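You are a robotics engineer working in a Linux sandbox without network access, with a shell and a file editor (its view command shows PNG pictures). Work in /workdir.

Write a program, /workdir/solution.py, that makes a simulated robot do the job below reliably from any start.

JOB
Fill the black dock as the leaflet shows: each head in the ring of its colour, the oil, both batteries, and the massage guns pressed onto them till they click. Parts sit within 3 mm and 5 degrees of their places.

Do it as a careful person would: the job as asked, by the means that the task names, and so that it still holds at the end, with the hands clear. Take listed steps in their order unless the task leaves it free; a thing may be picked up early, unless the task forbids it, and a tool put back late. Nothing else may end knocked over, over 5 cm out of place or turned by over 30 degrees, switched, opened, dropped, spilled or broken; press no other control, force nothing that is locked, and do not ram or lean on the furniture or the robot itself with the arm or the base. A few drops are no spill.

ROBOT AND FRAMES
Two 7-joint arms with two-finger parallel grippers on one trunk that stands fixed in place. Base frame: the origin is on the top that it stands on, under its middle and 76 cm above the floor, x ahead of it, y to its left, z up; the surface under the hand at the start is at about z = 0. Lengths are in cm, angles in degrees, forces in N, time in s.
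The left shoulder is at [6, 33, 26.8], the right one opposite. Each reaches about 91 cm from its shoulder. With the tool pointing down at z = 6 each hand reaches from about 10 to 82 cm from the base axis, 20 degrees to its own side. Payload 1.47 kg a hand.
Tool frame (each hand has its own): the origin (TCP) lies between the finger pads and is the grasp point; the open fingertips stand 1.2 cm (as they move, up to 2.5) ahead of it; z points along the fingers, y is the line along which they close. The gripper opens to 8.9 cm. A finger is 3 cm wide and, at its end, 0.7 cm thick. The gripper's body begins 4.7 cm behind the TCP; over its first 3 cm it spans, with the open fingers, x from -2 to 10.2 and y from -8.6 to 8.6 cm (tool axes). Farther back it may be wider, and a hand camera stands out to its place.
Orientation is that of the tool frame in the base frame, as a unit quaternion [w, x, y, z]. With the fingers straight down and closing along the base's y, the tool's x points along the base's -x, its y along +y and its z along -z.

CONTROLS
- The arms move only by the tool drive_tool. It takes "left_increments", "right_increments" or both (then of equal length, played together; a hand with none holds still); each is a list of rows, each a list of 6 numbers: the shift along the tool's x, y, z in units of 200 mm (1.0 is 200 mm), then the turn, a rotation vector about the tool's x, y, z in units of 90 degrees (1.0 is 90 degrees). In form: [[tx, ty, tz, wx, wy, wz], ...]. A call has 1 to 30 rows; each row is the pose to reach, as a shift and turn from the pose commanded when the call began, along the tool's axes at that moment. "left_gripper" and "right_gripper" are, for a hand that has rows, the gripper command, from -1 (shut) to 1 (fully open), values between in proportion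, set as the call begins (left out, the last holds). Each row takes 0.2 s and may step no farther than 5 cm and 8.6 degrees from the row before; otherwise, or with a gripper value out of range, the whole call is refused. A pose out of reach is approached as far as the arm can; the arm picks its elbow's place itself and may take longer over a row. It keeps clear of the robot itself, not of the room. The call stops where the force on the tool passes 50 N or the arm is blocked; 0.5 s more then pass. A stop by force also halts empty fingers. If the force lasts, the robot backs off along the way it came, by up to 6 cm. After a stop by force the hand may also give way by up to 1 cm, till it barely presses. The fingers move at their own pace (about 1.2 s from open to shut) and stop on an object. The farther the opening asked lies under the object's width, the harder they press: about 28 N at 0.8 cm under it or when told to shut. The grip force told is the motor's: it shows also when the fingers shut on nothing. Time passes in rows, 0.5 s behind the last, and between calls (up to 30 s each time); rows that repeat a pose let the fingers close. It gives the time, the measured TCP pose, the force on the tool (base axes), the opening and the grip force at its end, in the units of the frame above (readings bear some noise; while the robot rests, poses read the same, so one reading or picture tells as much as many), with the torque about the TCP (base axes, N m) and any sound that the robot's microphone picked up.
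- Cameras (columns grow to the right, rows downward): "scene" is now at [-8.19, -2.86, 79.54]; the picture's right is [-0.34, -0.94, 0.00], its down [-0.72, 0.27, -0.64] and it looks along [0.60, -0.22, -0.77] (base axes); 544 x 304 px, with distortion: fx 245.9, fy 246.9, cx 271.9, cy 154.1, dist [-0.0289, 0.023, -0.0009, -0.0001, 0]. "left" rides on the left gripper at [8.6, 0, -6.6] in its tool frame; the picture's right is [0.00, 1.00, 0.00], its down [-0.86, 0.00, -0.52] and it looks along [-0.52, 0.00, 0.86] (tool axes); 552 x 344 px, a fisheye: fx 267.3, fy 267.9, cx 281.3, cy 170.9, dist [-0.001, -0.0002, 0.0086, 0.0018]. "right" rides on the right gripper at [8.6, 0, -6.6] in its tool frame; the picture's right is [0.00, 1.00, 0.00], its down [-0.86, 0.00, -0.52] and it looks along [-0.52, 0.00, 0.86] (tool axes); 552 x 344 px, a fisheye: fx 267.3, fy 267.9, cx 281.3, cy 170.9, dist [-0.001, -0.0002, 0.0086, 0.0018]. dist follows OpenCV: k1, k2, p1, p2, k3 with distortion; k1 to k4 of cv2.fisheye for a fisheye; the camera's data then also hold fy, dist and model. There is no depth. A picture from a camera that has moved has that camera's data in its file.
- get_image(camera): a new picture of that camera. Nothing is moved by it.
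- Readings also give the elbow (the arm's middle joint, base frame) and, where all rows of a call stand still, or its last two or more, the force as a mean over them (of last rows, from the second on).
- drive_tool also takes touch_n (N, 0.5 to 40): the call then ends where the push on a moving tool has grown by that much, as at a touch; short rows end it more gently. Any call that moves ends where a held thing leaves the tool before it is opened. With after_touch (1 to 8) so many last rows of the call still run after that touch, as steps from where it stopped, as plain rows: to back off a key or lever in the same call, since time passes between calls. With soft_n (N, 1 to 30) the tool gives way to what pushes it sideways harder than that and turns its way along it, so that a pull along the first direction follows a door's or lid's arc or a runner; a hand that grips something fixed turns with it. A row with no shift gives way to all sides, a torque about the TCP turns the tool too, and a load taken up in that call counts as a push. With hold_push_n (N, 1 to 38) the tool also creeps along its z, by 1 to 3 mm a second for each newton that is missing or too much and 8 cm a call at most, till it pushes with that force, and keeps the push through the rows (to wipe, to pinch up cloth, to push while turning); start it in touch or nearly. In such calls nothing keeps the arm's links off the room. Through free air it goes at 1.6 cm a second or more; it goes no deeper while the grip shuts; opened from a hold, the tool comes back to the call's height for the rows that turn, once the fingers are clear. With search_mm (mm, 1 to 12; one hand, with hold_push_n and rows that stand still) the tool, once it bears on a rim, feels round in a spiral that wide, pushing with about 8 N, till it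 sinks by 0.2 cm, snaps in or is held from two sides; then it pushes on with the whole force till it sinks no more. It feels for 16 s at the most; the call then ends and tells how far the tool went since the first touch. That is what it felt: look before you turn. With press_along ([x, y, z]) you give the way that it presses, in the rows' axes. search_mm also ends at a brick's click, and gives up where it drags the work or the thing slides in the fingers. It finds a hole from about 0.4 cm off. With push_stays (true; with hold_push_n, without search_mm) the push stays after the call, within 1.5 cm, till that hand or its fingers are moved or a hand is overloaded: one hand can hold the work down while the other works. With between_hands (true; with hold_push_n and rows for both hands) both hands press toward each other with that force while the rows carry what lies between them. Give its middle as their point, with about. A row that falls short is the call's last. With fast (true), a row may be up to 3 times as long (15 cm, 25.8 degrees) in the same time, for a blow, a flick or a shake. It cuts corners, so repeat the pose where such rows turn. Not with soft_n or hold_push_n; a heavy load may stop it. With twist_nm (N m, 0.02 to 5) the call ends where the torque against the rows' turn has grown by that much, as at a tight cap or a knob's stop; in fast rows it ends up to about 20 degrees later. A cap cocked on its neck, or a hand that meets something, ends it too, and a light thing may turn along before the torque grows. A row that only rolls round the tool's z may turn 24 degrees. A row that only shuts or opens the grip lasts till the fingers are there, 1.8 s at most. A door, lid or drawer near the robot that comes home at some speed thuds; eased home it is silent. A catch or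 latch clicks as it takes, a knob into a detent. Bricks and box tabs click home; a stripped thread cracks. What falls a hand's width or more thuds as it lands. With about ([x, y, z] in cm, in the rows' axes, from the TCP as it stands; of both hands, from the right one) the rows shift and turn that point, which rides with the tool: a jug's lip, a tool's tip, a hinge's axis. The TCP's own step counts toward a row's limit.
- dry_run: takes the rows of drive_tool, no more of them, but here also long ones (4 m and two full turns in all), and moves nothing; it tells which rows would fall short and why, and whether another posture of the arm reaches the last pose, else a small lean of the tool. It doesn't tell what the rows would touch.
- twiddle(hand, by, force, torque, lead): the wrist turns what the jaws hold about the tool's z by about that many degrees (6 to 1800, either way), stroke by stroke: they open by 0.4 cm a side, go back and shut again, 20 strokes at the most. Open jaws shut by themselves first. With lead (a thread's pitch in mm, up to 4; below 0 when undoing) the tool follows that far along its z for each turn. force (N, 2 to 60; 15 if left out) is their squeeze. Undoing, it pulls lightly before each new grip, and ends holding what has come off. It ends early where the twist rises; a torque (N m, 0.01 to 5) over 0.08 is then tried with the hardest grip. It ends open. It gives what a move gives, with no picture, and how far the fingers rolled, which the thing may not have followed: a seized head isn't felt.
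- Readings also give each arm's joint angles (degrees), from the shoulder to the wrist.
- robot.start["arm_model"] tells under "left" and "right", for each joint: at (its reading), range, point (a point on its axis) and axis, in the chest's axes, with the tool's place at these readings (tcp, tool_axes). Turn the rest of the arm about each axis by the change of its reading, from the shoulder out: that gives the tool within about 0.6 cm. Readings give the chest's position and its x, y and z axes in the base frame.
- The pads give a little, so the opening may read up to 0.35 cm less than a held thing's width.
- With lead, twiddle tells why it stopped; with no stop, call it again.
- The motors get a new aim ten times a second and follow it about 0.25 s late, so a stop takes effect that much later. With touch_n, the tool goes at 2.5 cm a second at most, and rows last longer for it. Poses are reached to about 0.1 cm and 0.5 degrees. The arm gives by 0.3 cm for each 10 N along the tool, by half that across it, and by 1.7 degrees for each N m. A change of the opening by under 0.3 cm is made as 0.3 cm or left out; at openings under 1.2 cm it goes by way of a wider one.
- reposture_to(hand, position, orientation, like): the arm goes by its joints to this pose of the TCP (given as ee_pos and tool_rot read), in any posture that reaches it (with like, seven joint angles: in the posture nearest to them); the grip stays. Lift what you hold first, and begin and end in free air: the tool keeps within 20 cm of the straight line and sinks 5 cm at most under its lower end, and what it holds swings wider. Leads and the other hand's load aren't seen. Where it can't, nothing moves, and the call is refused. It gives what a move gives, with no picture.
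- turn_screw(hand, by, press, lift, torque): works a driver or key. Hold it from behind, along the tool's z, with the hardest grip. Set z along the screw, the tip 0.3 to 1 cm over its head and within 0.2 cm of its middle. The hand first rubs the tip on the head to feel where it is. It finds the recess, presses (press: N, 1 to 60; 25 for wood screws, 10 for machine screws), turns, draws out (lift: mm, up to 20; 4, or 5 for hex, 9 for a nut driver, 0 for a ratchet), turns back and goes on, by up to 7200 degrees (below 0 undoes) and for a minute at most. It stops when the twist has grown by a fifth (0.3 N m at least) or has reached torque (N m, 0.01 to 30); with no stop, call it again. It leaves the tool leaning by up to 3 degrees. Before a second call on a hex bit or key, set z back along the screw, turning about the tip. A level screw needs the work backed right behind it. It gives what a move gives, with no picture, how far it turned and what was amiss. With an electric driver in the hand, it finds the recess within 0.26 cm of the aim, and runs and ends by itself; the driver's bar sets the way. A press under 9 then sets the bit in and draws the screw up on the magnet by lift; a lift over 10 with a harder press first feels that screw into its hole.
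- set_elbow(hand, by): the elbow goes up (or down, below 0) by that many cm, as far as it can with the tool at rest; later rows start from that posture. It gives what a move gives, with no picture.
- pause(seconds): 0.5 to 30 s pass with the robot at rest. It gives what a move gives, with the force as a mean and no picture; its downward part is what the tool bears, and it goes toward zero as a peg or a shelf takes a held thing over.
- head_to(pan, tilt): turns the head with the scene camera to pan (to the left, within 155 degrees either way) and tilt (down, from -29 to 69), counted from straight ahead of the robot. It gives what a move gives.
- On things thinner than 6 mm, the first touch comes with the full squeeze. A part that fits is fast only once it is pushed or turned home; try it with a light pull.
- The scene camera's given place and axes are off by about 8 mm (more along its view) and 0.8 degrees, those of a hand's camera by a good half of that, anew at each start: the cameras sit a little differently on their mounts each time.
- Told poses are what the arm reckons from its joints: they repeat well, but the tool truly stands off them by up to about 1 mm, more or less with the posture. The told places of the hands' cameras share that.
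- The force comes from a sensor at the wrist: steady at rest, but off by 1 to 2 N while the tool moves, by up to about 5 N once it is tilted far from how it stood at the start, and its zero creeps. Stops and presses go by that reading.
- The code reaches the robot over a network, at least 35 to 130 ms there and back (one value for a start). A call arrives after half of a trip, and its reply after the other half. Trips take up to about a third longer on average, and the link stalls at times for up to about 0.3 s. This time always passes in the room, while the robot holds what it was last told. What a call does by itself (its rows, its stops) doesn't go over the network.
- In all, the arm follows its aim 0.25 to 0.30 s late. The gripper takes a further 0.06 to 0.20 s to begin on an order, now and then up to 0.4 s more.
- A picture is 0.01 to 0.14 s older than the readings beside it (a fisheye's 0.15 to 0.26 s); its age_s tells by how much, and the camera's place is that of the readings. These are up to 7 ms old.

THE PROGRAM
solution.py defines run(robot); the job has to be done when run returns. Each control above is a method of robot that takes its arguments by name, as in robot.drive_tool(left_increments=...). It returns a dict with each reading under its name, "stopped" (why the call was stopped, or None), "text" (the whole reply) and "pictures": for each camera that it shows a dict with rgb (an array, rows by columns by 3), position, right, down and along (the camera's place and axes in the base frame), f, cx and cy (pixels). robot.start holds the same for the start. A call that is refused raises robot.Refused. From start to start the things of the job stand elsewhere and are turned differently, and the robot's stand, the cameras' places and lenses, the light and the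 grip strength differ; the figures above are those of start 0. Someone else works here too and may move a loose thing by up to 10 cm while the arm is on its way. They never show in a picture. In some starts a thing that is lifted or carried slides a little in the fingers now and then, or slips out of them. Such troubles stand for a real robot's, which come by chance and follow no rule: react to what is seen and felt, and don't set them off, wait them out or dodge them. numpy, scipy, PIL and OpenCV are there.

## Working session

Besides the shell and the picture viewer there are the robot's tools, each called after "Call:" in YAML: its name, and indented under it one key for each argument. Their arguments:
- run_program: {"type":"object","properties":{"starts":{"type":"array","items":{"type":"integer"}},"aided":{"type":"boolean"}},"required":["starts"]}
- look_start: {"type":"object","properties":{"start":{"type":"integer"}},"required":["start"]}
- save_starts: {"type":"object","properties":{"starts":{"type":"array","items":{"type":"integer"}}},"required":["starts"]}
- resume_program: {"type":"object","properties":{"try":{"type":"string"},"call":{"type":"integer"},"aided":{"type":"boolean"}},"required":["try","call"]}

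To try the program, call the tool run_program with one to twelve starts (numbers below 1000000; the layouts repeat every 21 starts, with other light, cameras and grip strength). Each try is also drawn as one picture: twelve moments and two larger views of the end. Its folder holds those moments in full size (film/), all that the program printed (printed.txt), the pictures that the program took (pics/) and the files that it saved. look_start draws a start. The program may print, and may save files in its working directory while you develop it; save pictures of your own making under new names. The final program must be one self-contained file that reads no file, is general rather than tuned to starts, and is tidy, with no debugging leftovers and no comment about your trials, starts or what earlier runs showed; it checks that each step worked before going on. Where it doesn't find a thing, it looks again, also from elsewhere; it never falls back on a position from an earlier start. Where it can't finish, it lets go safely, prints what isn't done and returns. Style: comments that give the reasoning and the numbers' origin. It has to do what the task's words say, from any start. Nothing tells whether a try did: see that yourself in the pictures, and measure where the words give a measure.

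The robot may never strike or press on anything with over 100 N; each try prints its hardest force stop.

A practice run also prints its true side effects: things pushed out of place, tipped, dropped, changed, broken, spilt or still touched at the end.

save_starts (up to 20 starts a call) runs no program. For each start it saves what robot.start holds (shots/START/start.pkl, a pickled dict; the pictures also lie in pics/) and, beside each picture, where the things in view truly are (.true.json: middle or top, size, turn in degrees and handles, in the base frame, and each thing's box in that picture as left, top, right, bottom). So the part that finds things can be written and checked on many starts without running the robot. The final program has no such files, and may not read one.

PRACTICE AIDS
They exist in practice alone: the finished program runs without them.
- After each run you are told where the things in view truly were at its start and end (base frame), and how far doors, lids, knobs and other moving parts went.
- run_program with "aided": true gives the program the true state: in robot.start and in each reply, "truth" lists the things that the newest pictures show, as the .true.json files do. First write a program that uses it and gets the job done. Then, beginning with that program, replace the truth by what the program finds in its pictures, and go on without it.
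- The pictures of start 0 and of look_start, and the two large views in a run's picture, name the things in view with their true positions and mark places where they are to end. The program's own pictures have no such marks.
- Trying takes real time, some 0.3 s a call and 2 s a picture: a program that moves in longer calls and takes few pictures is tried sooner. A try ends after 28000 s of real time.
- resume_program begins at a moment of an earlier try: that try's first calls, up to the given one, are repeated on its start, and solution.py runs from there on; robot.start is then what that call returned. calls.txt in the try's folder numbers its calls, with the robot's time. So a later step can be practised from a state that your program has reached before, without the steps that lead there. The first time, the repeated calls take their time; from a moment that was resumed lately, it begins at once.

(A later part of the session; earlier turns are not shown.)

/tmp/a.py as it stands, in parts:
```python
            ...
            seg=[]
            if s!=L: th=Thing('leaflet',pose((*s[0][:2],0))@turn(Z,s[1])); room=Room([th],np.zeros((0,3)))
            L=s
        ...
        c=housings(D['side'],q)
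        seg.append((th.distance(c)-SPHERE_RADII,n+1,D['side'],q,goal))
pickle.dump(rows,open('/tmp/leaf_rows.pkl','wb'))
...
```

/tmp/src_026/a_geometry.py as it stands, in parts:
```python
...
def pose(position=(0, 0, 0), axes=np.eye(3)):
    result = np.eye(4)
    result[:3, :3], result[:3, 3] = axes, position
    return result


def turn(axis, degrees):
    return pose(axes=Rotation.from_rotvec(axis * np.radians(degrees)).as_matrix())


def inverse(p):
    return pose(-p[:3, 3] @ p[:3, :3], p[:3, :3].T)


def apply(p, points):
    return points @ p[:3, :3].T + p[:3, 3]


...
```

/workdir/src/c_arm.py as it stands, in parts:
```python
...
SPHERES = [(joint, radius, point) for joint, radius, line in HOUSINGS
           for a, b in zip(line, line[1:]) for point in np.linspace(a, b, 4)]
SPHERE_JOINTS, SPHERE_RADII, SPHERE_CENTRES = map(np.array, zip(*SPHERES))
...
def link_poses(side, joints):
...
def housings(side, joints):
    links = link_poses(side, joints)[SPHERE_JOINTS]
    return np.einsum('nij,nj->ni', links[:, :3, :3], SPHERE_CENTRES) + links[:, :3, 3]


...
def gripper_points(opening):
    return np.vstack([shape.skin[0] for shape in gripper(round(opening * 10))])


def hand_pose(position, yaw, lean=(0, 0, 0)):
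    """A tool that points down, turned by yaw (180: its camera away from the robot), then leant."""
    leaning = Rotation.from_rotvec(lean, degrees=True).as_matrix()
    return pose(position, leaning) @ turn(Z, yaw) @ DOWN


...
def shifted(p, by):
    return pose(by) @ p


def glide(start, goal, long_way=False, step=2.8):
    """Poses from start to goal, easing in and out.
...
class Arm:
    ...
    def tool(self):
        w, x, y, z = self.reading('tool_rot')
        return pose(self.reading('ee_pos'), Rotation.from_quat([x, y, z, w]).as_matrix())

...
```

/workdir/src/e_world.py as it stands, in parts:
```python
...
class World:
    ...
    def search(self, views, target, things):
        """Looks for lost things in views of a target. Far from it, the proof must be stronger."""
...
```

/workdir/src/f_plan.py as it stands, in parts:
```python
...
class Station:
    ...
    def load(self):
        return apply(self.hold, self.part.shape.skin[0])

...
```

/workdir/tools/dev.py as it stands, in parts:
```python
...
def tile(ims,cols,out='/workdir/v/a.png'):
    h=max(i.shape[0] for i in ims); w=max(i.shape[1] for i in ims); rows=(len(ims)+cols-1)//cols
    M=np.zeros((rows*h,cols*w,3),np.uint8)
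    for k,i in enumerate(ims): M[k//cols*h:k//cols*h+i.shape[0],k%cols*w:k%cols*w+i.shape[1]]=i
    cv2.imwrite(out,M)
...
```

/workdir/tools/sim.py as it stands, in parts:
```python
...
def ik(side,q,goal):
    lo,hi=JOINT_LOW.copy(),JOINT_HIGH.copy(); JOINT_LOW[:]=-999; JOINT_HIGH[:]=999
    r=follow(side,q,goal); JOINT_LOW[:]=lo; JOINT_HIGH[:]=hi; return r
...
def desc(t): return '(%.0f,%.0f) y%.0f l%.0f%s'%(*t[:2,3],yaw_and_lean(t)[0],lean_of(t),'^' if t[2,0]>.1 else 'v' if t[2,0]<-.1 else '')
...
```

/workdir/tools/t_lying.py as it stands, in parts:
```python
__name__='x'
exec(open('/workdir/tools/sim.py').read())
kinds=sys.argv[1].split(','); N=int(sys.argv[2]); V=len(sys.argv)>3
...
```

```bash
cd /workdir; sed -i 's/room=Room(\[th\],np.zeros((0,3)))/tree=cKDTree(apply(th.pose,DENSE))/; s/th.distance(c)-SPHERE_RADII/tree.query(c)[0]-SPHERE_RADII/; s/^rows=\[\]/rows=[]; DENSE=np.vstack([SHAPES["leaflet"].solids[1].sample(.3)[0],np.linspace((-21,6.2,26.5),(21,6.2,26.5),140)]); P=SHAPES["leaflet"].skin[0]; print("skin top",np.sort(P[:,2])[-45::8])/' /tmp/a.py; python /tmp/a.py
```

```text
arm-arm 7.2488906941058335 (np.int64(37), np.int64(4)) [15.37 23.17 22.02] [ 4.92 32.86 30.64]
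to base column 7.1588320689713685
skin top [26.13 26.2  26.2  26.2  26.2  26.2 ]
MOVED 1.2 019_start28 v21 sph6 -0.6 [2.8 -0.6] q[  5.  66.  36.  62.  15.  49. -90.] (67,9) y-81 l45^
MOVED 1.7 028_start97 v45 sph6 0.9 [2.6 0.9] q[-14.  58. -34.  79. -14.  68. -61.] (43,-79) y-150 l45v
      0.0 022_start70 v37 sph25 1.0 [18.5 1.0] q[ 75.  68. -36.  59. -12.  38.  76.] (57,-27) y-180 l45^
      0.0 019_start41 v20 sph5 1.1 [6.4 1.1] q[ 35.  56.   4.  63. -16.  50.  46.] (67,9) y179 l15^
      0.0 021_start62 v31 sph5 1.2 [6.6 1.2] q[ 34.  55.   5.  64. -16.  51.  46.] (66,9) y-180 l15^
      0.0 020_start32 v50 sph6 1.2 [5.1 1.2] q[ 20.  56.  33.  72. -20.  49. -41.] (57,16) y-89 l15^
MOVED 1.6 027_start103 v12 sph6 1.4 [3.1 1.4] q[ -6.  54.  -4.  67. -27.  72. -61.] (67,-52) y-116 l30v
      0.0 021_start40 v48 sph6 1.5 [6.6 1.5] q[ 33.  57.  15.  60. -14.  64. -41.] (58,13) y-92 l0
      0.0 021_start62 v69 sph5 1.5 [6.1 1.5] q[ 25.  51.  23.  69. -20.  64. -41.] (58,9) y-90 l0
      0.0 022_start70 v48 sph6 1.6 [7.3 1.6] q[24. 56.  7. 61. -7. 64.  0.] (67,-0) y-149 l0
      0.0 027_start91 v71 sph6 1.6 [8.3 1.6] q[ 33.  58.  15.  63.  -2.  52. -49.] (58,18) y-90 l15^
      0.0 026_start74 v64 sph6 1.6 [6.0 1.6] q[ 26.  55.  25.  71. -10.  49. -47.] (57,16) y-88 l15^
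      0.0 021_start40 v32 sph6 1.7 [6.3 1.7] q[ 29.  55.  11.  68. -10.  43.   2.] (66,10) y-142 l15^
      0.0 021_start40 v16 sph6 1.7 [2.2 1.7] q[-21.  53.  -6.  66.   5.  61. -32.] (68,-62) y-176 l0
      0.0 027_start91 v55 sph5 1.8 [8.3 1.8] q[32. 56. -6. 61.  6. 63.  3.] (67,-0) y-158 l0
      0.0 027_start92 v27 sph6 1.8 [5.3 1.8] q[ 18.  56.  28.  68. -39.  52.  50.] (66,7) y-175 l15^
      0.0 022_start70 v43 sph6 1.9 [8.3 1.9] q[ 30.  56.  12.  73. -18.  22.   8.] (66,15) y-139 l30^
      0.0 022_start70 v64 sph6 1.9 [8.5 1.9] q[ 32.  57.  16.  64.  -2.  51. -49.] (58,18) y-90 l15^
      0.0 022_start71 v64 sph6 1.9 [6.0 1.9] q[ 23.  57.  28.  69. -15.  50. -47.] (57,16) y-86 l15^
      0.0 027_start91 v49 sph5 1.9 [7.0 1.9] q[15. 48. -8. 76. 36. 72. 52.] (64,-13) y120 l30v
      0.0 021_start62 v11 sph5 2.0 [5.7 2.0] q[ 17.  47.  37.  60. -23.  79. -67.] (58,8) y-65 l4
      0.0 019_start41 v33 sph5 2.0 [5.7 2.0] q[ 17.  46.  16.  85. -22.  37.  21.] (67,1) y-158 l15^
      0.0 021_start62 v43 sph5 2.0 [5.7 2.0] q[ 16.  46.  17.  85. -23.  37.  23.] (66,1) y-159 l15^
      0.0 028_start109 v59 sph7 2.0 [6.2 2.0] q[ 25.  60.  28.  63. -16.  52. -43.] (58,18) y-90 l15^
      0.0 019_start28 v52 sph6 2.0 [8.2 2.0] q[ 27.  59.  26.  63. -13.  52. -45.] (58,18) y-90 l15^
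      0.0 020_start32 v19 sph5 2.1 [3.0 2.1] q[-15.  50. -14.  73.  12.  59. -28.] (67,-60) y178 l0
      0.0 027_start103 v108 sph5 2.1 [6.1 2.1] q[ 18.  51.  28.  80. -14.  44. -44.] (58,12) y-92 l15^
      0.0 022_start70 v20 sph5 2.1 [3.7 2.1] q[-13.  51. -15.  71.  13.  60. -36.] (68,-58) y-172 l0
      0.0 020_start46 v48 sph7 2.1 [6.4 2.1] q[ 26.  60.  27.  63. -15.  51. -43.] (58,18) y-90 l15^
      0.0 028_start124 v32 sph5 2.2 [6.7 2.2] q[ 25.  50. -23.  93. -53.  57. 130.] (66,-44) y97 l60^
      0.0 028_start124 v24 sph5 2.2 [6.6 2.2] q[ 24.  50.  25.  69. -30.  77. -36.] (57,3) y-92 l15v
      0.0 019_start25 v52 sph7 2.2 [6.6 2.2] q[ 27.  59.  25.  63. -13.  52. -44.] (58,18) y-90 l15^
      0.0 026_start74 v24 sph5 2.2 [2.7 2.2] q[-20.  49.  -5.  73.   5.  59. -27.] (67,-60) y-180 l0
MOVED 0.6 027_start91 v41 sph5 2.2 [2.7 2.2] q[-21.  53.  45.  78.  -7.  69.  76.] (64,-13) y120 l30v
      0.0 028_start90 v64 sph6 2.2 [5.5 2.2] q[   9.   56.   30.   72.    4.   72. -120.] (54,5) y-31 l33^
MOVED 1.7 028_start86 v56 sph2 2.3 [2.3 3.8] q[-39.  55. -10.  68.  42.  90.  40.] (56,-63) y81 l45v
      0.0 026_start73 v75 sph9 2.3 [6.1 2.3] q[ 22.  63.  37.  61. -24.  55. -47.] (57,19) y-82 l15^
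      0.0 027_start91 v45 sph5 2.3 [7.3 2.3] q[12. 45. -5. 76. 33. 75. 55.] (64,-13) y120 l30v
MOVED 2.1 027_start88 v39 sph2 2.3 [2.3 2.4] q[-21.  62.  36.  49.  -8.  96.  51.] (67,-30) y134 l31v
      0.0 026_start72 v65 sph7 2.4 [7.9 2.4] q[ 27.  59.  25.  63. -12.  51. -44.] (58,18) y-90 l15^
      0.0 028_start124 v12 sph5 2.4 [3.7 2.4] q[-11.  45. -11.  80.   9.  55.  -2.] (67,-54) y158 l0
      0.0 020_start32 v14 sph5 2.4 [6.2 2.4] q[ 15.  47.  41.  61. -25.  79. -65.] (58,8) y-65 l4
      0.0 021_start62 v15 sph1 2.4 [2.4 4.5] q[-28.  28. -25.  87.  25.  52.  22.] (53,-81) y96 l19^
      0.0 027_start103 v88 sph6 2.4 [8.6 2.4] q[40. 55. -7. 68.  8. 43. -6.] (66,10) y-143 l15^
      0.0 021_start40 v12 sph5 2.4 [3.6 2.4] q[-12.  45.  -9.  80.   7.  55.  -5.] (67,-54) y163 l0

MOVED 0.6 028_start98 v42 sph2 3.1 [3.1 4.1] q[ -17.   58.   56.  110.   24.   38. -116.] (43,10) y-60 l60^
MOVED 3.4 019_start13 v51 sph4 6.4 [8.5 6.4] q[ -2.   2.   2. 132.  -0.  47. -87.] (50,-33) y-93 l0
MOVED 0.4 027_start89 v21 sph5 7.7 [13.1 7.7] q[ 15.  32.  22.  92. -14.  59.  47.] (57,-1) y174 l0
```

```bash
cd /workdir; cat > /tmp/b.py <<'E'
exec(open('/workdir/tools/sim.py').read())
EDGE=np.linspace((-21,6.2,26.5),(21,6.2,26.5),85)
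free=[];hit=[]
for d in sorted(glob.glob('runs/0[12]*_start*')):
    if int(d[5:8])<19 or '028_start106' in d or '029' in d: continue
    L=None; Ds=[pickle.load(open(f,'rb')) for f in sorted(glob.glob(d+'/p_*.pkl'))[:130]]
    for D in Ds: D.pop('pic')
    seg=[]
    for n,D in enumerate(Ds):
        t=[t for t in D['truth'] if 'leaflet' in t['name']]
        if t:
            s=(tuple(t[0]['centre']),t[0]['yaw'])
            if L and seg:
                if s==L: free+=seg
                else: hit.append((d[5:],seg))
            seg=[]
            E=apply(pose((*s[0][:2],0))@turn(Z,s[1]),EDGE); L=s
        if not L or n+1==len(Ds) or D['side']!='right': continue
        N=Ds[n+1]; tool=D['tool']; q=D['joints']
        if not D['load'] and N['load']: goal=tool@pose(Z*7)
        elif D['load'] and not N['load']: goal=shifted(tool,-4*Z)
        else: goal=tool
        P=ik(D['side'],q,glide(tool,goal)) or []
        for q in [q]+P[-1:]: seg.append((q,E,d[5:],n+1))
pickle.dump((free,hit),open('/tmp/leaf_fh.pkl','wb'))
E
python /tmp/b.py; cat > /tmp/c.py <<'E'
exec(open('/workdir/tools/sim.py').read())
free,hit=pickle.load(open('/tmp/leaf_fh.pkl','rb'))
loc=lambda q,E: apply(inverse(link_poses('right',q)[1]),E)
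F=np.vstack([loc(q,E) for q,E,*_ in free])
S=22; ims=[]
cols=[(0,0,255),(0,160,0),(255,0,0),(0,160,255),(200,0,200),(160,160,0),(0,0,120),(120,60,0),(0,90,90),(90,0,90)]
for z0 in range(2,22,2):
    im=np.full((16*S,26*S,3),255,np.uint8)
    px=lambda p:(int((p[1]+10)*S),int((p[0]+2)*S))
    for g in range(-10,16,5): cv2.line(im,px((-2,g)),px((14,g)),(220,220,220))
    for g in range(0,14,5): cv2.line(im,px((g,-10)),px((g,16)),(220,220,220))
    for p in F[(F[:,2]>=z0)&(F[:,2]<z0+2)&(F[:,0]<14)]: cv2.circle(im,px(p),1,(130,130,130),-1)
    for (name,seg),c in zip(hit,cols):
        for q,E,*_ in seg:
            P=loc(q,E)
            for p in P[(P[:,2]>=z0)&(P[:,2]<z0+2)&(P[:,0]<8)]: cv2.circle(im,px(p),2,c,-1)
    for j,r,c in SPHERES:
        if j==1 and abs(c[2]-z0-1)<r: cv2.circle(im,px(c),int(S*np.sqrt(r*r-(c[2]-z0-1)**2)),(0,0,0))
    cv2.putText(im,'z %d'%z0,(5,20),0,.7,(0,0,0),2); ims.append(im)
im=np.full_like(ims[0],255)
for i,((name,seg),c) in enumerate(zip(hit,cols)): cv2.putText(im,name,(5,25+28*i),0,.7,c,2)
tile(ims+[im],3)
E
python /tmp/c.py
```

```text
(no output)
```

View /workdir/v/a.png

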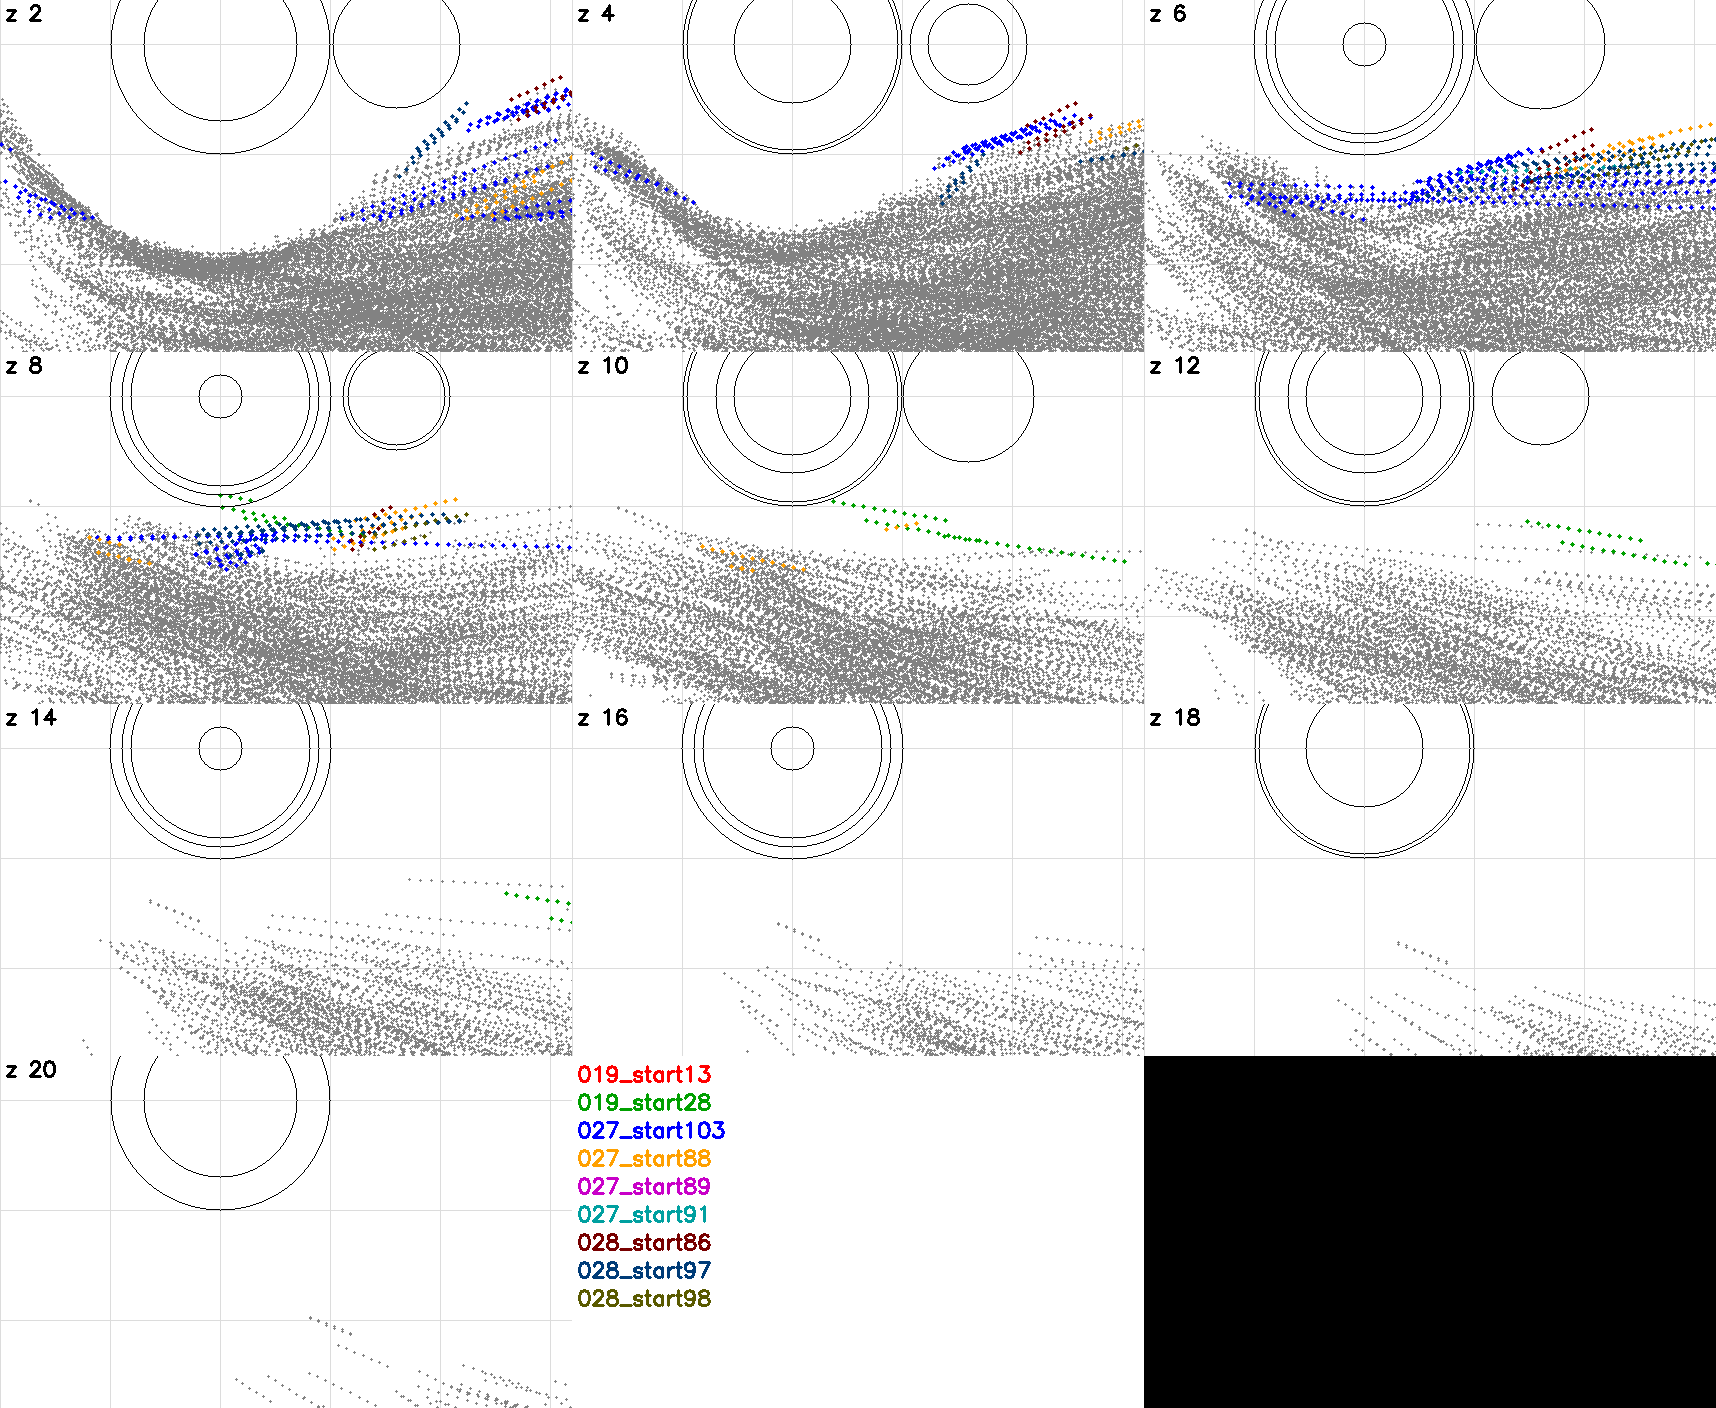

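```bash
cd /workdir; cp -r src /tmp/src_028; (OMP_NUM_THREADS=1 python tools/sim.py 0 1 2 3 4 5 6 7 8 9 10 > /tmp/s0a.txt 2>&1 &  OMP_NUM_THREADS=1 python tools/sim.py 11 12 13 14 15 16 17 18 19 20 > /tmp/s0b.txt 2>&1; wait); cat /tmp/s0a.txt /tmp/s0b.txt | cut -c1-170
```

```text
0 32s undone []
    cus1.9 wed2.6 gun1.9 for1.9 bul1.2 fla1.2 bal1.9 oil2.6 bat1.2 bat1.2 gun2.6 gun2.6
    gun d1.9 r (53,3) y-86 l15v c0.9 -> stand(42,-8) y-150 l15v c1.6 q[ 2.  1. 66.]
1 23s undone []
    cus1.9 wed2.6 for1.9 bul1.2 fla1.2 bal1.9 oil2.6 bat1.2 bat1.2 gun2.6 gun2.6
    flat d1.2 r (63,18) y-145 l30^ c1.2 -> DOCK(60,-22) y156 l30^ c0.7 q[-16. -47.  19.]
2 31s undone []
    cus1.9 wed2.6 for1.9 bul1.2 fla1.2 bal1.9 oil2.6 bat1.2 bat1.2 gun0.7 gun2.6
    flat d1.2 r (64,16) y-148 l30^ c1.3 -> DOCK(66,-21) y161 l30^ c0.7 q[-17. -34.  17.]
    ball d1.9 r (65,0) y-178 l0 c0.5 -> DOCK(66,-28) y-169 l0 c1.0 q[ 1. -1. 54.]
    gun d0.7 l (55,2) y5 l16^ c0.3 -> DOCK(54,-11) y-94 l75v c0.4 q[22. 88. 55.]
3 24s undone []
    cus1.9 wed2.6 gun2.6 for2.6 for1.9 bul1.2 fla1.2 bal1.9 oil2.6 bat1.2 bat1.2 gun2.6 gun2.6
    gun d2.6 r (57,7) y-88 l0 c1.2 -> stand(46,-8) y-150 l0 c1.6 q[ 0. -0. 47.]
    fork d2.6 l (64,5) y118 l0 c1.6 -> stand(46,-20) y120 l0 c1.6 q[ 20. -16.  64.]
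    flat d1.2 r (65,14) y-148 l30^ c1.2 -> DOCK(69,-22) y166 l30^ c0.7 q[ -6. -36.  17.]
4 54s undone []
    cus1.9 wed2.6 for1.9 bul1.2 fla1.2 bal1.9 oil2.6 bat1.2 bat0.7 gun2.6 gun2.6
    fork d1.9 l (64,9) y-158 l0 c0.4 -> DOCK(48,-20) y89 l0 c1.0 q[ 35. -29.  70.]
    flat d1.2 l (67,16) y90 l30^ c1.3 -> DOCK(55,-25) y119 l30^ c0.7 q[-1. 16. 24.]
5 21s undone []
    cus1.9 wed2.6 for2.6 for1.9 bul1.2 fla0.7 bal1.9 oil2.6 bat1.2 bat1.2 gun2.6 gun2.6
    fork d2.6 l (66,2) y170 l0 c0.1 -> stand(42,12) y120 l0 c1.6 q[29. -2. 39.]
6 29s undone []
    cus1.9 wed2.6 for1.9 bul1.2 fla1.2 bal1.9 oil2.6 bat1.2 bat1.2 gun0.8 gun2.6
    flat d1.2 r (63,17) y-142 l30^ c1.3 -> DOCK(63,-20) y150 l30^ c0.7 q[-19. -38.  24.]
    gun d0.8 r (54,5) y-30 l32^ c0.2 -> DOCK(50,-11) y-90 l60v c0.6 q[-21. -28.  97.]
7 33s undone []
    cus1.9 wed2.6 for1.2 for1.9 bul1.2 fla1.2 bal1.9 oil2.6 bat1.2 bat1.2 gun2.6 gun2.6
    fork d1.2 l (67,10) y99 l0 c0.5 -> stand(50,-0) y150 l0 c1.4 q[13. -7. 50.]
    flat d1.2 l (67,16) y90 l30^ c1.3 -> DOCK(63,-19) y150 l30^ c0.7 q[-16.   8.  26.]
    battery d1.2 r (58,18) y-90 l15^ c0.4 -> DOCK(50,-27) y-90 l15^ c1.0 q[ 0. 22. 43.]
8 48s undone []
    cus1.9 wed2.6 for1.9 bul1.2 fla1.2 bal1.9 oil2.6 bat1.2 bat1.2 gun2.6 gun2.6
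    flat d1.2 l (66,16) y94 l30^ c1.3 -> DOCK(56,-28) y132 l30^ c0.7 q[-9. 10. 29.]
    battery d1.2 r (57,16) y-86 l15^ c0.4 -> DOCK(46,-18) y-168 l15^ c1.0 q[-6. -8. 20.]
9 33s undone []
    cus1.9 wed2.6 gun2.6 for1.9 bul1.2 fla1.2 bal1.9 oil2.6 bat1.2 bat1.2 gun2.6 gun2.6
    gun d2.6 r (58,8) y-90 l0 c1.1 -> stand(46,-40) y180 l0 c1.6 q[-16.  -1.  44.]
    flat d1.2 r (66,15) y-150 l30^ c1.3 -> DOCK(59,-26) y115 l30^ c0.7 q[-14. -36.  45.]
10 33s undone []
    cus1.9 wed2.6 for1.9 bul1.2 fla0.7 bal1.9 oil2.6 bat1.2 bat1.2 gun2.6 gun2.6
    flat d0.7 l (65,17) y172 l15^ c1.4 -> DOCK(54,-25) y132 l15^ c1.0 q[ 21. -23.  53.]
    battery d1.2 r (57,18) y-83 l15^ c0.4 -> DOCK(47,-12) y177 l15^ c1.0 q[ -8. -18.  25.]
11 75s undone []
    cus1.9 wed2.6 for1.9 bul1.2 fla1.2 bal1.9 oil2.6 bat1.2 bat1.2 gun2.6 gun2.6
    flat d1.2 l (66,14) y152 l0 c1.6 -> DOCK(57,-13) y133 l0 c1.0 q[ 18. -15.  69.]
    battery d1.2 l (57,17) y92 l15^ c1.6 -> DOCK(49,-26) y178 l15^ c1.0 q[  1. -15.  59.]
12 19s undone []
    cus1.9 wed2.6 for1.9 bul1.2 fla1.2 bal1.9 oil2.6 bat1.2 bat1.2 gun2.6 gun2.6
    battery d1.2 r (57,14) y-92 l15^ c0.4 -> DOCK(54,-33) y-97 l15^ c1.0 q[10. 19. 44.]
13 23s undone []
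    cus1.9 wed2.6 for1.9 bul1.2 fla1.2 bal1.9 oil2.6 bat1.2 bat1.2 gun1.2 gun1.2 gun2.6
    gun d1.2 l (50,-1) y154 l2 c0.2 -> lay(36,13) y150 l0 c1.4 q[28.  4. 34.]
    gun d1.2 r (36,12) y-30 l30^ c0.8 -> DOCK(51,-17) y-94 l60v c0.6 q[-17. -32.  95.]
14 23s undone []
    cus1.9 wed2.6 for1.9 bul1.2 fla1.2 bal1.9 oil2.6 bat1.2 bat1.2 gun0.5 gun1.2 gun2.6
    gun d0.5 r (59,4) y-120 l4 c0.1 -> lay(45,3) y150 l0 c1.6 q[13. -7. 45.]
    gun d1.2 r (44,4) y-30 l30v c0.8 -> DOCK(52,-12) y86 l60^ c0.6 q[-22. -26. 100.]
15 29s undone []
    cus1.9 wed2.6 gun1.9 for1.9 bul1.2 fla1.2 bal1.9 oil2.6 bat1.2 bat2.6 bat1.2 gun2.6 gun2.6
    gun d1.9 r (57,10) y-94 l0 c1.1 -> stand(46,-44) y150 l0 c1.6 q[-21.  -1.  45.]
    flat d1.2 r (66,16) y-154 l30^ c1.3 -> DOCK(61,-20) y153 l30^ c0.7 q[-43. -17.  17.]
    battery d2.6 r (58,20) y-94 l30^ c1.3 -> stand(46,8) y-90 l30^ c1.5 q[40. 19. 18.]
16 29s undone []
    cus1.9 wed2.6 for1.9 bul1.2 fla1.2 bal1.9 oil2.6 bat1.2 bat2.6 bat1.2 gun0.7 gun2.6
    flat d1.2 r (66,17) y-149 l30^ c1.2 -> DOCK(69,-19) y155 l30^ c0.7 q[-21. -25.  23.]
    battery d2.6 r (58,21) y-93 l30^ c1.3 -> stand(46,0) y-90 l30^ c1.5 q[36. 39. 23.]
    gun d0.7 l (55,7) y-20 l17^ c0.2 -> DOCK(55,-12) y-85 l75v c0.1 q[24. 99. 47.]
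17 21s undone []
    cus1.9 wed2.6 for1.9 bul1.2 fla1.2 bal1.9 oil2.6 bat1.2 bat1.2 gun2.6 gun2.6
    battery d1.2 r (58,14) y-89 l15^ c0.4 -> DOCK(54,-34) y95 l15^ c1.0 q[-10. -19.  44.]
18 23s undone []
    cus1.9 wed2.6 for1.9 bul1.2 fla1.2 bal1.9 oil2.6 bat1.2 bat1.2 gun2.6 gun2.6
    flat d1.2 l (65,16) y92 l30^ c1.4 -> DOCK(57,-27) y115 l30^ c0.7 q[-0. 16. 31.]
    battery d1.2 r (57,17) y-88 l15^ c0.4 -> DOCK(51,-14) y175 l15^ c1.0 q[-11. -14.  25.]
19 25s undone []
    cus1.9 wed2.6 gun1.9 for1.9 bul1.2 fla1.2 bal1.9 oil2.6 bat1.2 bat1.2 gun2.6 gun2.6
    gun d1.9 r (57,3) y-92 l15v c1.6 -> stand(42,12) y-120 l15v c1.6 q[ 8. -7. 81.]
20 54s undone []
    cus1.9 wed2.6 for1.9 bul1.2 fla1.2 bal1.9 oil2.6 bat1.2 bat2.6 bat1.2 gun2.6 gun2.6
    fork d1.9 l (67,9) y180 l15^ c1.3 -> DOCK(57,-14) y-171 l15^ c1.0 q[ 12. -26.  55.]
    flat d1.2 l (66,17) y180 l15^ c1.5 -> DOCK(53,-22) y144 l15^ c1.0 q[ 21. -26.  48.]
    battery d1.2 r (58,-60) y89 l15^ c0.4 -> DOCK(65,-13) y-81 l15^ c1.0 q[ 38. -12.  54.]
    battery d2.6 l (58,19) y-90 l0 c1.3 -> stand(46,4) y150 l0 c1.6 q[ 32. -15.  43.]
```

```bash
cd /workdir; cat > /tmp/c.py <<'E'
exec(open('/workdir/tools/sim.py').read())
free,hit=pickle.load(open('/tmp/leaf_fh.pkl','rb'))
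loc=lambda q,E: apply(inverse(link_poses('right',q)[1]),E)
def model(r,lines): return r,np.vstack([np.linspace(a,b,4) for line in lines for a,b in zip(line,line[1:])])
for r,C in (model(5.6,[[(0,5,0),(0,4,8),(0,0,12)],[(0,0,4),(0,0,12),(0,0,20)]]),model(5.4,[[(0,6,0),(0,6,8),(0,0,12)],[(0,0,4),(0,0,12),(0,0,20)]]),model(5.6,[[(0,6,0),(0,6,8),(0,0,9),(0,0,20)]]),model(5.6,[[(0,5,3),(0,5,9),(0,0,9),(0,0,20)]])):
    f=lambda s:(np.linalg.norm(loc(s[0],s[1])[:,None]-C,axis=2).min()-r)
    F=np.array([f(s) for s in free]); o=np.argsort(F)
    print('free',F[o[:40:3]],(F<1).sum(),len(F),sorted(set(free[i][2] for i in np.flatnonzero(F<1)))); print('hit',[(n[4:],round(min(map(f,seg)),1)) for n,seg in hit])
out=[]
for d in sorted(glob.glob('runs/02*_start*')):
    best=None
    for f in sorted(glob.glob(d+'/p_*.pkl'))[:130]:
        D=pickle.load(open(f,'rb')); o='left' if D['side']=='right' else 'right'
        c=housings(D['side'],D['joints']); cl=housings(o,np.array(Arm.HOMES[o][1],float))
        M=np.linalg.norm(c[:,None]-cl,axis=2)-SPHERE_RADII[:,None]-SPHERE_RADII
        h=apply(hand_pose(Arm.HOMES[o][0],180),gripper_points(8.9)[::10]); H=(np.linalg.norm(c[:,None]-h,axis=2)-SPHERE_RADII[:,None]).min()
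        x=(min(M.min(),H),M.min().round(1),H.round(1),d[5:],f[-7:-4],D['side'],desc(D['tool']))
        if best is None or x<best: best=x
    if best: out.append(best)
for o in sorted(out)[:20]: print(o[1:])
E
python /tmp/c.py
```

```text
free [0.11 0.36 0.36 0.55 0.65 0.74 0.85 0.87 0.89 0.98 0.99 1.05 1.07 1.09] 31 7516 ['019_start28', '019_start41', '020_start32', '021_start40', '021_start62', '022_start70', '026_start74', '027_start91']
hit [('start13', np.float64(5.7)), ('start28', np.float64(-1.1)), ('start103', np.float64(0.1)), ('start88', np.float64(0.7)), ('start89', np.float64(7.2)), ('start91', np.float64(0.3)), ('start86', np.float64(0.6)), ('start97', np.float64(0.2)), ('start98', np.float64(1.5))]
free [-0.14  0.11  0.14  0.37  0.54  0.65  0.75  0.88  0.9   0.91  0.94  0.95  1.03  1.05] 35 7516 ['019_start28', '019_start41', '020_start32', '021_start40', '021_start62', '026_start74', '027_start91', '028_start124']
hit [('start13', np.float64(6.0)), ('start28', np.float64(-0.9)), ('start103', np.float64(-0.3)), ('start88', np.float64(0.3)), ('start89', np.float64(7.4)), ('start91', np.float64(0.4)), ('start86', np.float64(-0.1)), ('start97', np.float64(0.1)), ('start98', np.float64(1.1))]
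free [-0.34 -0.09 -0.06  0.17  0.34  0.45  0.54  0.68  0.7   0.72  0.74  0.75  0.83  0.85] 54 7516 ['019_start28', '019_start41', '020_start32', '021_start40', '021_start62', '022_start70', '026_start74', '027_start103', '027_start91', '027_start92', '028_start124', '028_start90']
hit [('start13', np.float64(5.8)), ('start28', np.float64(-1.1)), ('start103', np.float64(-0.5)), ('start88', np.float64(0.1)), ('start89', np.float64(7.3)), ('start91', np.float64(0.2)), ('start86', np.float64(-0.3)), ('start97', np.float64(-0.1)), ('start98', np.float64(0.9))]
free [-0.12  0.11  0.12  0.36  0.53  0.64  0.71  0.73  0.86  0.93  0.94  0.96  0.97  0.98] 41 7516 ['019_start28', '019_start41', '020_start32', '021_start40', '021_start62', '022_start70', '026_start74', '027_start91', '028_start124']
hit [('start13', np.float64(6.1)), ('start28', np.float64(-1.1)), ('start103', np.float64(-0.3)), ('start88', np.float64(0.2)), ('start89', np.float64(7.3)), ('start91', np.float64(0.2)), ('start86', np.float64(0.2)), ('start97', np.float64(0.1)), ('start98', np.float64(1.0))]
(np.float64(10.1), np.float64(3.6), '026_start72', '043', 'right', '(55,23) y-133 l37^')
(np.float64(12.7), np.float64(6.8), '022_start70', '030', 'right', '(60,18) y-138 l36^')
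(np.float64(7.2), np.float64(25.6), '028_start106', '039', 'right', '(34,17) y149 l61^')
(np.float64(15.6), np.float64(7.5), '021_start40', '023', 'right', '(43,14) y-120 l15v')
(np.float64(15.7), np.float64(7.5), '028_start124', '027', 'right', '(43,14) y-120 l15v')
(np.float64(13.7), np.float64(7.7), '022_start63', '043', 'right', '(48,22) y-89 l20^')
(np.float64(15.9), np.float64(7.8), '020_start36', '076', 'right', '(43,14) y-120 l15v')
(np.float64(7.8), np.float64(22.5), '027_start103', '027', 'right', '(35,16) y150 l50^')
(np.float64(16.0), np.float64(8.0), '026_start78', '027', 'right', '(43,13) y-120 l15v')
(np.float64(16.7), np.float64(8.7), '022_start68', '027', 'right', '(38,13) y-120 l15v')
(np.float64(16.8), np.float64(8.8), '027_start89', '077', 'right', '(38,13) y-120 l15v')
(np.float64(18.8), np.float64(9.7), '027_start88', '047', 'right', '(39,16) y-60 l27v')
(np.float64(18.9), np.float64(11.0), '027_start91', '079', 'right', '(39,13) y-151 l15v')
(np.float64(15.3), np.float64(12.0), '028_start98', '077', 'left', '(47,-27) y126 l36^')
(np.float64(18.9), np.float64(12.0), '026_start74', '042', 'right', '(55,19) y-92 l28^')
(np.float64(15.9), np.float64(12.8), '020_start32', '031', 'left', '(47,-26) y126 l36^')
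(np.float64(15.4), np.float64(12.9), '021_start27', '049', 'left', '(47,-27) y126 l36^')
(np.float64(14.5), np.float64(13.0), '022_start71', '037', 'left', '(46,-28) y125 l36^')
(np.float64(14.3), np.float64(13.1), '027_start92', '035', 'left', '(46,-28) y124 l37^')
(np.float64(20.1), np.float64(13.8), '028_start109', '028', 'left', '(48,-24) y90 l20^')
```

```bash
cd /workdir; cat > /tmp/c.py <<'E'
import glob,re,collections,numpy as np
S=collections.defaultdict(list)
for f in sorted(glob.glob('runs/02*/log.txt')):
    L=open(f).read().splitlines(); last=None
    for i,l in enumerate(L):
        if '] inspect' in l:
            last=next((m for m in L[i+1:] if ' check ' in m),None)
    if last:
        for k,s,w,d,a in re.findall(r'(\w+) (\d\.\d\d)/(\d) d(\S+) a(\S+)',last): S[k].append((float(s),int(w),float(d),float(a),f[5:-8]))
for k,v in S.items():
    print(k,len(v),'scores',[(x[0],x[1],x[4]) for x in sorted(v)[:3]],'d',[(x[2],x[1]) for x in sorted(v,key=lambda x:-x[2])[:4]],'one',sum(x[1]==1 for x in v))
E
python /tmp/c.py
```

```text
dock 43 scores [(0.7, 1, '021_start34'), (0.74, 1, '027_start85'), (0.74, 2, '021_start44')] d [(0.17, 1), (0.16, 1), (0.15, 1), (0.14, 2)] one 16
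cushion 43 scores [(0.41, 2, '028_start100'), (0.68, 3, '027_start85'), (0.69, 3, '026_start78')] d [(0.55, 2), (0.2, 3), (0.15, 3), (0.14, 3)] one 0
wedge 43 scores [(0.68, 2, '028_start98'), (0.68, 3, '021_start44'), (0.69, 3, '028_start106')] d [(0.21, 2), (0.2, 2), (0.15, 3), (0.15, 3)] one 0
fork 42 scores [(0.74, 2, '027_start92'), (0.74, 2, '027_start88'), (0.76, 2, '022_start67')] d [(0.23, 3), (0.21, 3), (0.21, 3), (0.16, 3)] one 0
bullet 43 scores [(0.87, 3, '028_start97'), (0.88, 3, '026_start80'), (0.88, 3, '028_start90')] d [(0.17, 3), (0.15, 3), (0.14, 3), (0.14, 3)] one 0
flat 43 scores [(0.56, 3, '021_start34'), (0.6, 3, '027_start85'), (0.61, 3, '021_start24')] d [(0.25, 3), (0.17, 3), (0.17, 3), (0.15, 3)] one 0
ball 43 scores [(0.45, 2, '028_start100'), (0.89, 2, '026_start84'), (0.89, 3, '027_start87')] d [(0.35, 2), (0.2, 3), (0.19, 3), (0.18, 3)] one 0
oil 43 scores [(0.54, 3, '026_start73'), (0.59, 2, '028_start106'), (0.63, 2, '027_start85')] d [(0.18, 2), (0.17, 2), (0.16, 2), (0.14, 2)] one 2
gun 86 scores [(0.7, 2, '027_start102'), (0.72, 2, '021_start60'), (0.72, 2, '026_start73')] d [(0.23, 3), (0.23, 2), (0.21, 3), (0.2, 2)] one 0
```

```bash
cd /workdir; cat > /tmp/c.py <<'E'
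import glob,re,numpy as np
for f in sorted(glob.glob('runs/02[0-8]*/log.txt')):
    if '022_start63' in f or f[5:8] in('023','024','025'): continue
    prev=''
    for l in open(f).read().splitlines():
        m=re.search(r"hold (\d+) (\w+) (\[.*?\]) d \[(.*?)\] rot \[(.*?)\] w\S+ (.*)",l)
        if m:
            rot=np.array(m[5].split(),float); t=re.search(r't(\d+)/(\d+)',m[6])
            if np.abs(rot).max()>4 or (t and abs(int(t[1])-int(t[2]))>5 and prev!='bad'): print(f[5:-8],m[1],m[2],prev,m[3].replace("'",""),'rot%.0f'%rot[1],m[6])
            prev='bad' if t and abs(int(t[1])-int(t[2]))>5 else 'seen'
        elif '] take' in l: prev='first'
        elif 'did not go' in l: prev='miss'
E
python /tmp/c.py
```

```text
021_start34 48 battery first [0.52, 0.41, 0.68, 0.45, 0.61] rot-6 err[-0.03  0.14 -0.1 ] y-0 t6/0
021_start34 49 battery bad [0.44, 0.63, 0.84, 0.71, 0.86] rot5 err[0.05 0.09 0.03] y-0 t6/6
021_start44 50 gun seen [0.75, 0.75, 0.87, 0.75, 0.86] rot-5 err[0.05 0.03 0.04] y-0 t95/95
021_start56 61 gun first [0.32, 0.61, 0.46, 0.34, 0.83] rot-0 err[0.09 0.03 0.02] y0 t5/5
021_start60 21 wedge seen [0.36, 0.36, 0.53, 0.52, 0.53] rot54 err[ 0.13  0.58 -0.06] y-3 t54/0
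021_start62 24 cushion seen [0.39, 0.27, 0.40, 0.31, 0.21] rot7 err[ 0.1  -0.13  0.  ] y-0 t8/0
022_start67 17 battery first [0.69, 0.63, 0.76, 0.54, 0.85] rot-5 err[-0.03  0.11 -0.16] y1 t5/0
022_start67 76 ball seen [0.66, 0.67, 0.97, 0.61, 0.97] rot-0 err[0.   0.03 0.1 ] y-0 t7/7
027_start103 98 ball seen [1.00, 1.00, 1.00, 1.00, 0.40] rot-0 err[-0.2  -0.18  0.05] y-0 t0/7
028_start100 18 cushion seen [0.69, 0.69, 0.94, 0.88, 0.56] rot10 err[ 0.56 -0.02 -0.48] y-0 t10/1
028_start100 20 cushion miss [0.12, 0.06, 0.12, 0.13, 0.14] rot-0 err[-0.04  0.39 -0.67] y-0 t62/72
028_start100 76 ball first [0.82, 0.82, 0.97, 0.84, 0.47] rot-4 err[-0.11  0.5  -0.75] y-0 t37/72
028_start100 122 ball first [0.63, 0.63, 0.46, 0.61, 0.46] rot-0 err[ 1.3   0.39 -1.06] y-0 t0/75
028_start100 123 ball bad [0.59, 0.59, 0.82, 0.60, 0.41] rot-10 err[ 1.04  0.4  -0.89] y0 t11/75
028_start106 42 flat seen [0.74, 0.63, 0.94, 0.96, 0.55] rot-16 err[ 0.19 -0.48 -0.26] y0 t16/1
028_start106 46 flat first [0.83, 0.86, 0.83, 0.79, 0.83] rot-0 err[0.   0.13 0.27] y0 t83/71
028_start106 47 flat bad [0.76, 0.73, 0.97, 0.94, 0.27] rot-24 err[-0.19 -1.17  0.12] y0 t24/12
028_start106 49 flat miss [0.77, 0.72, 0.84, 0.77, 0.49] rot0 err[-0.22  0.27  0.92] y0 t81/45
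028_start106 53 flat miss [0.81, 0.81, 0.92, 0.79, 0.27] rot-8 err[-0.28  0.62  1.04] y-0 t88/42
028_start106 59 flat first [0.85, 0.86, 0.76, 0.74, 0.30] rot-0 err[-0.12  0.16  0.3 ] y-0 t83/71
028_start98 22 cushion seen [0.64, 0.64, 0.73, 0.63, 0.90] rot20 err[ 0.41 -0.86 -0.41] y-0 t20/1
```

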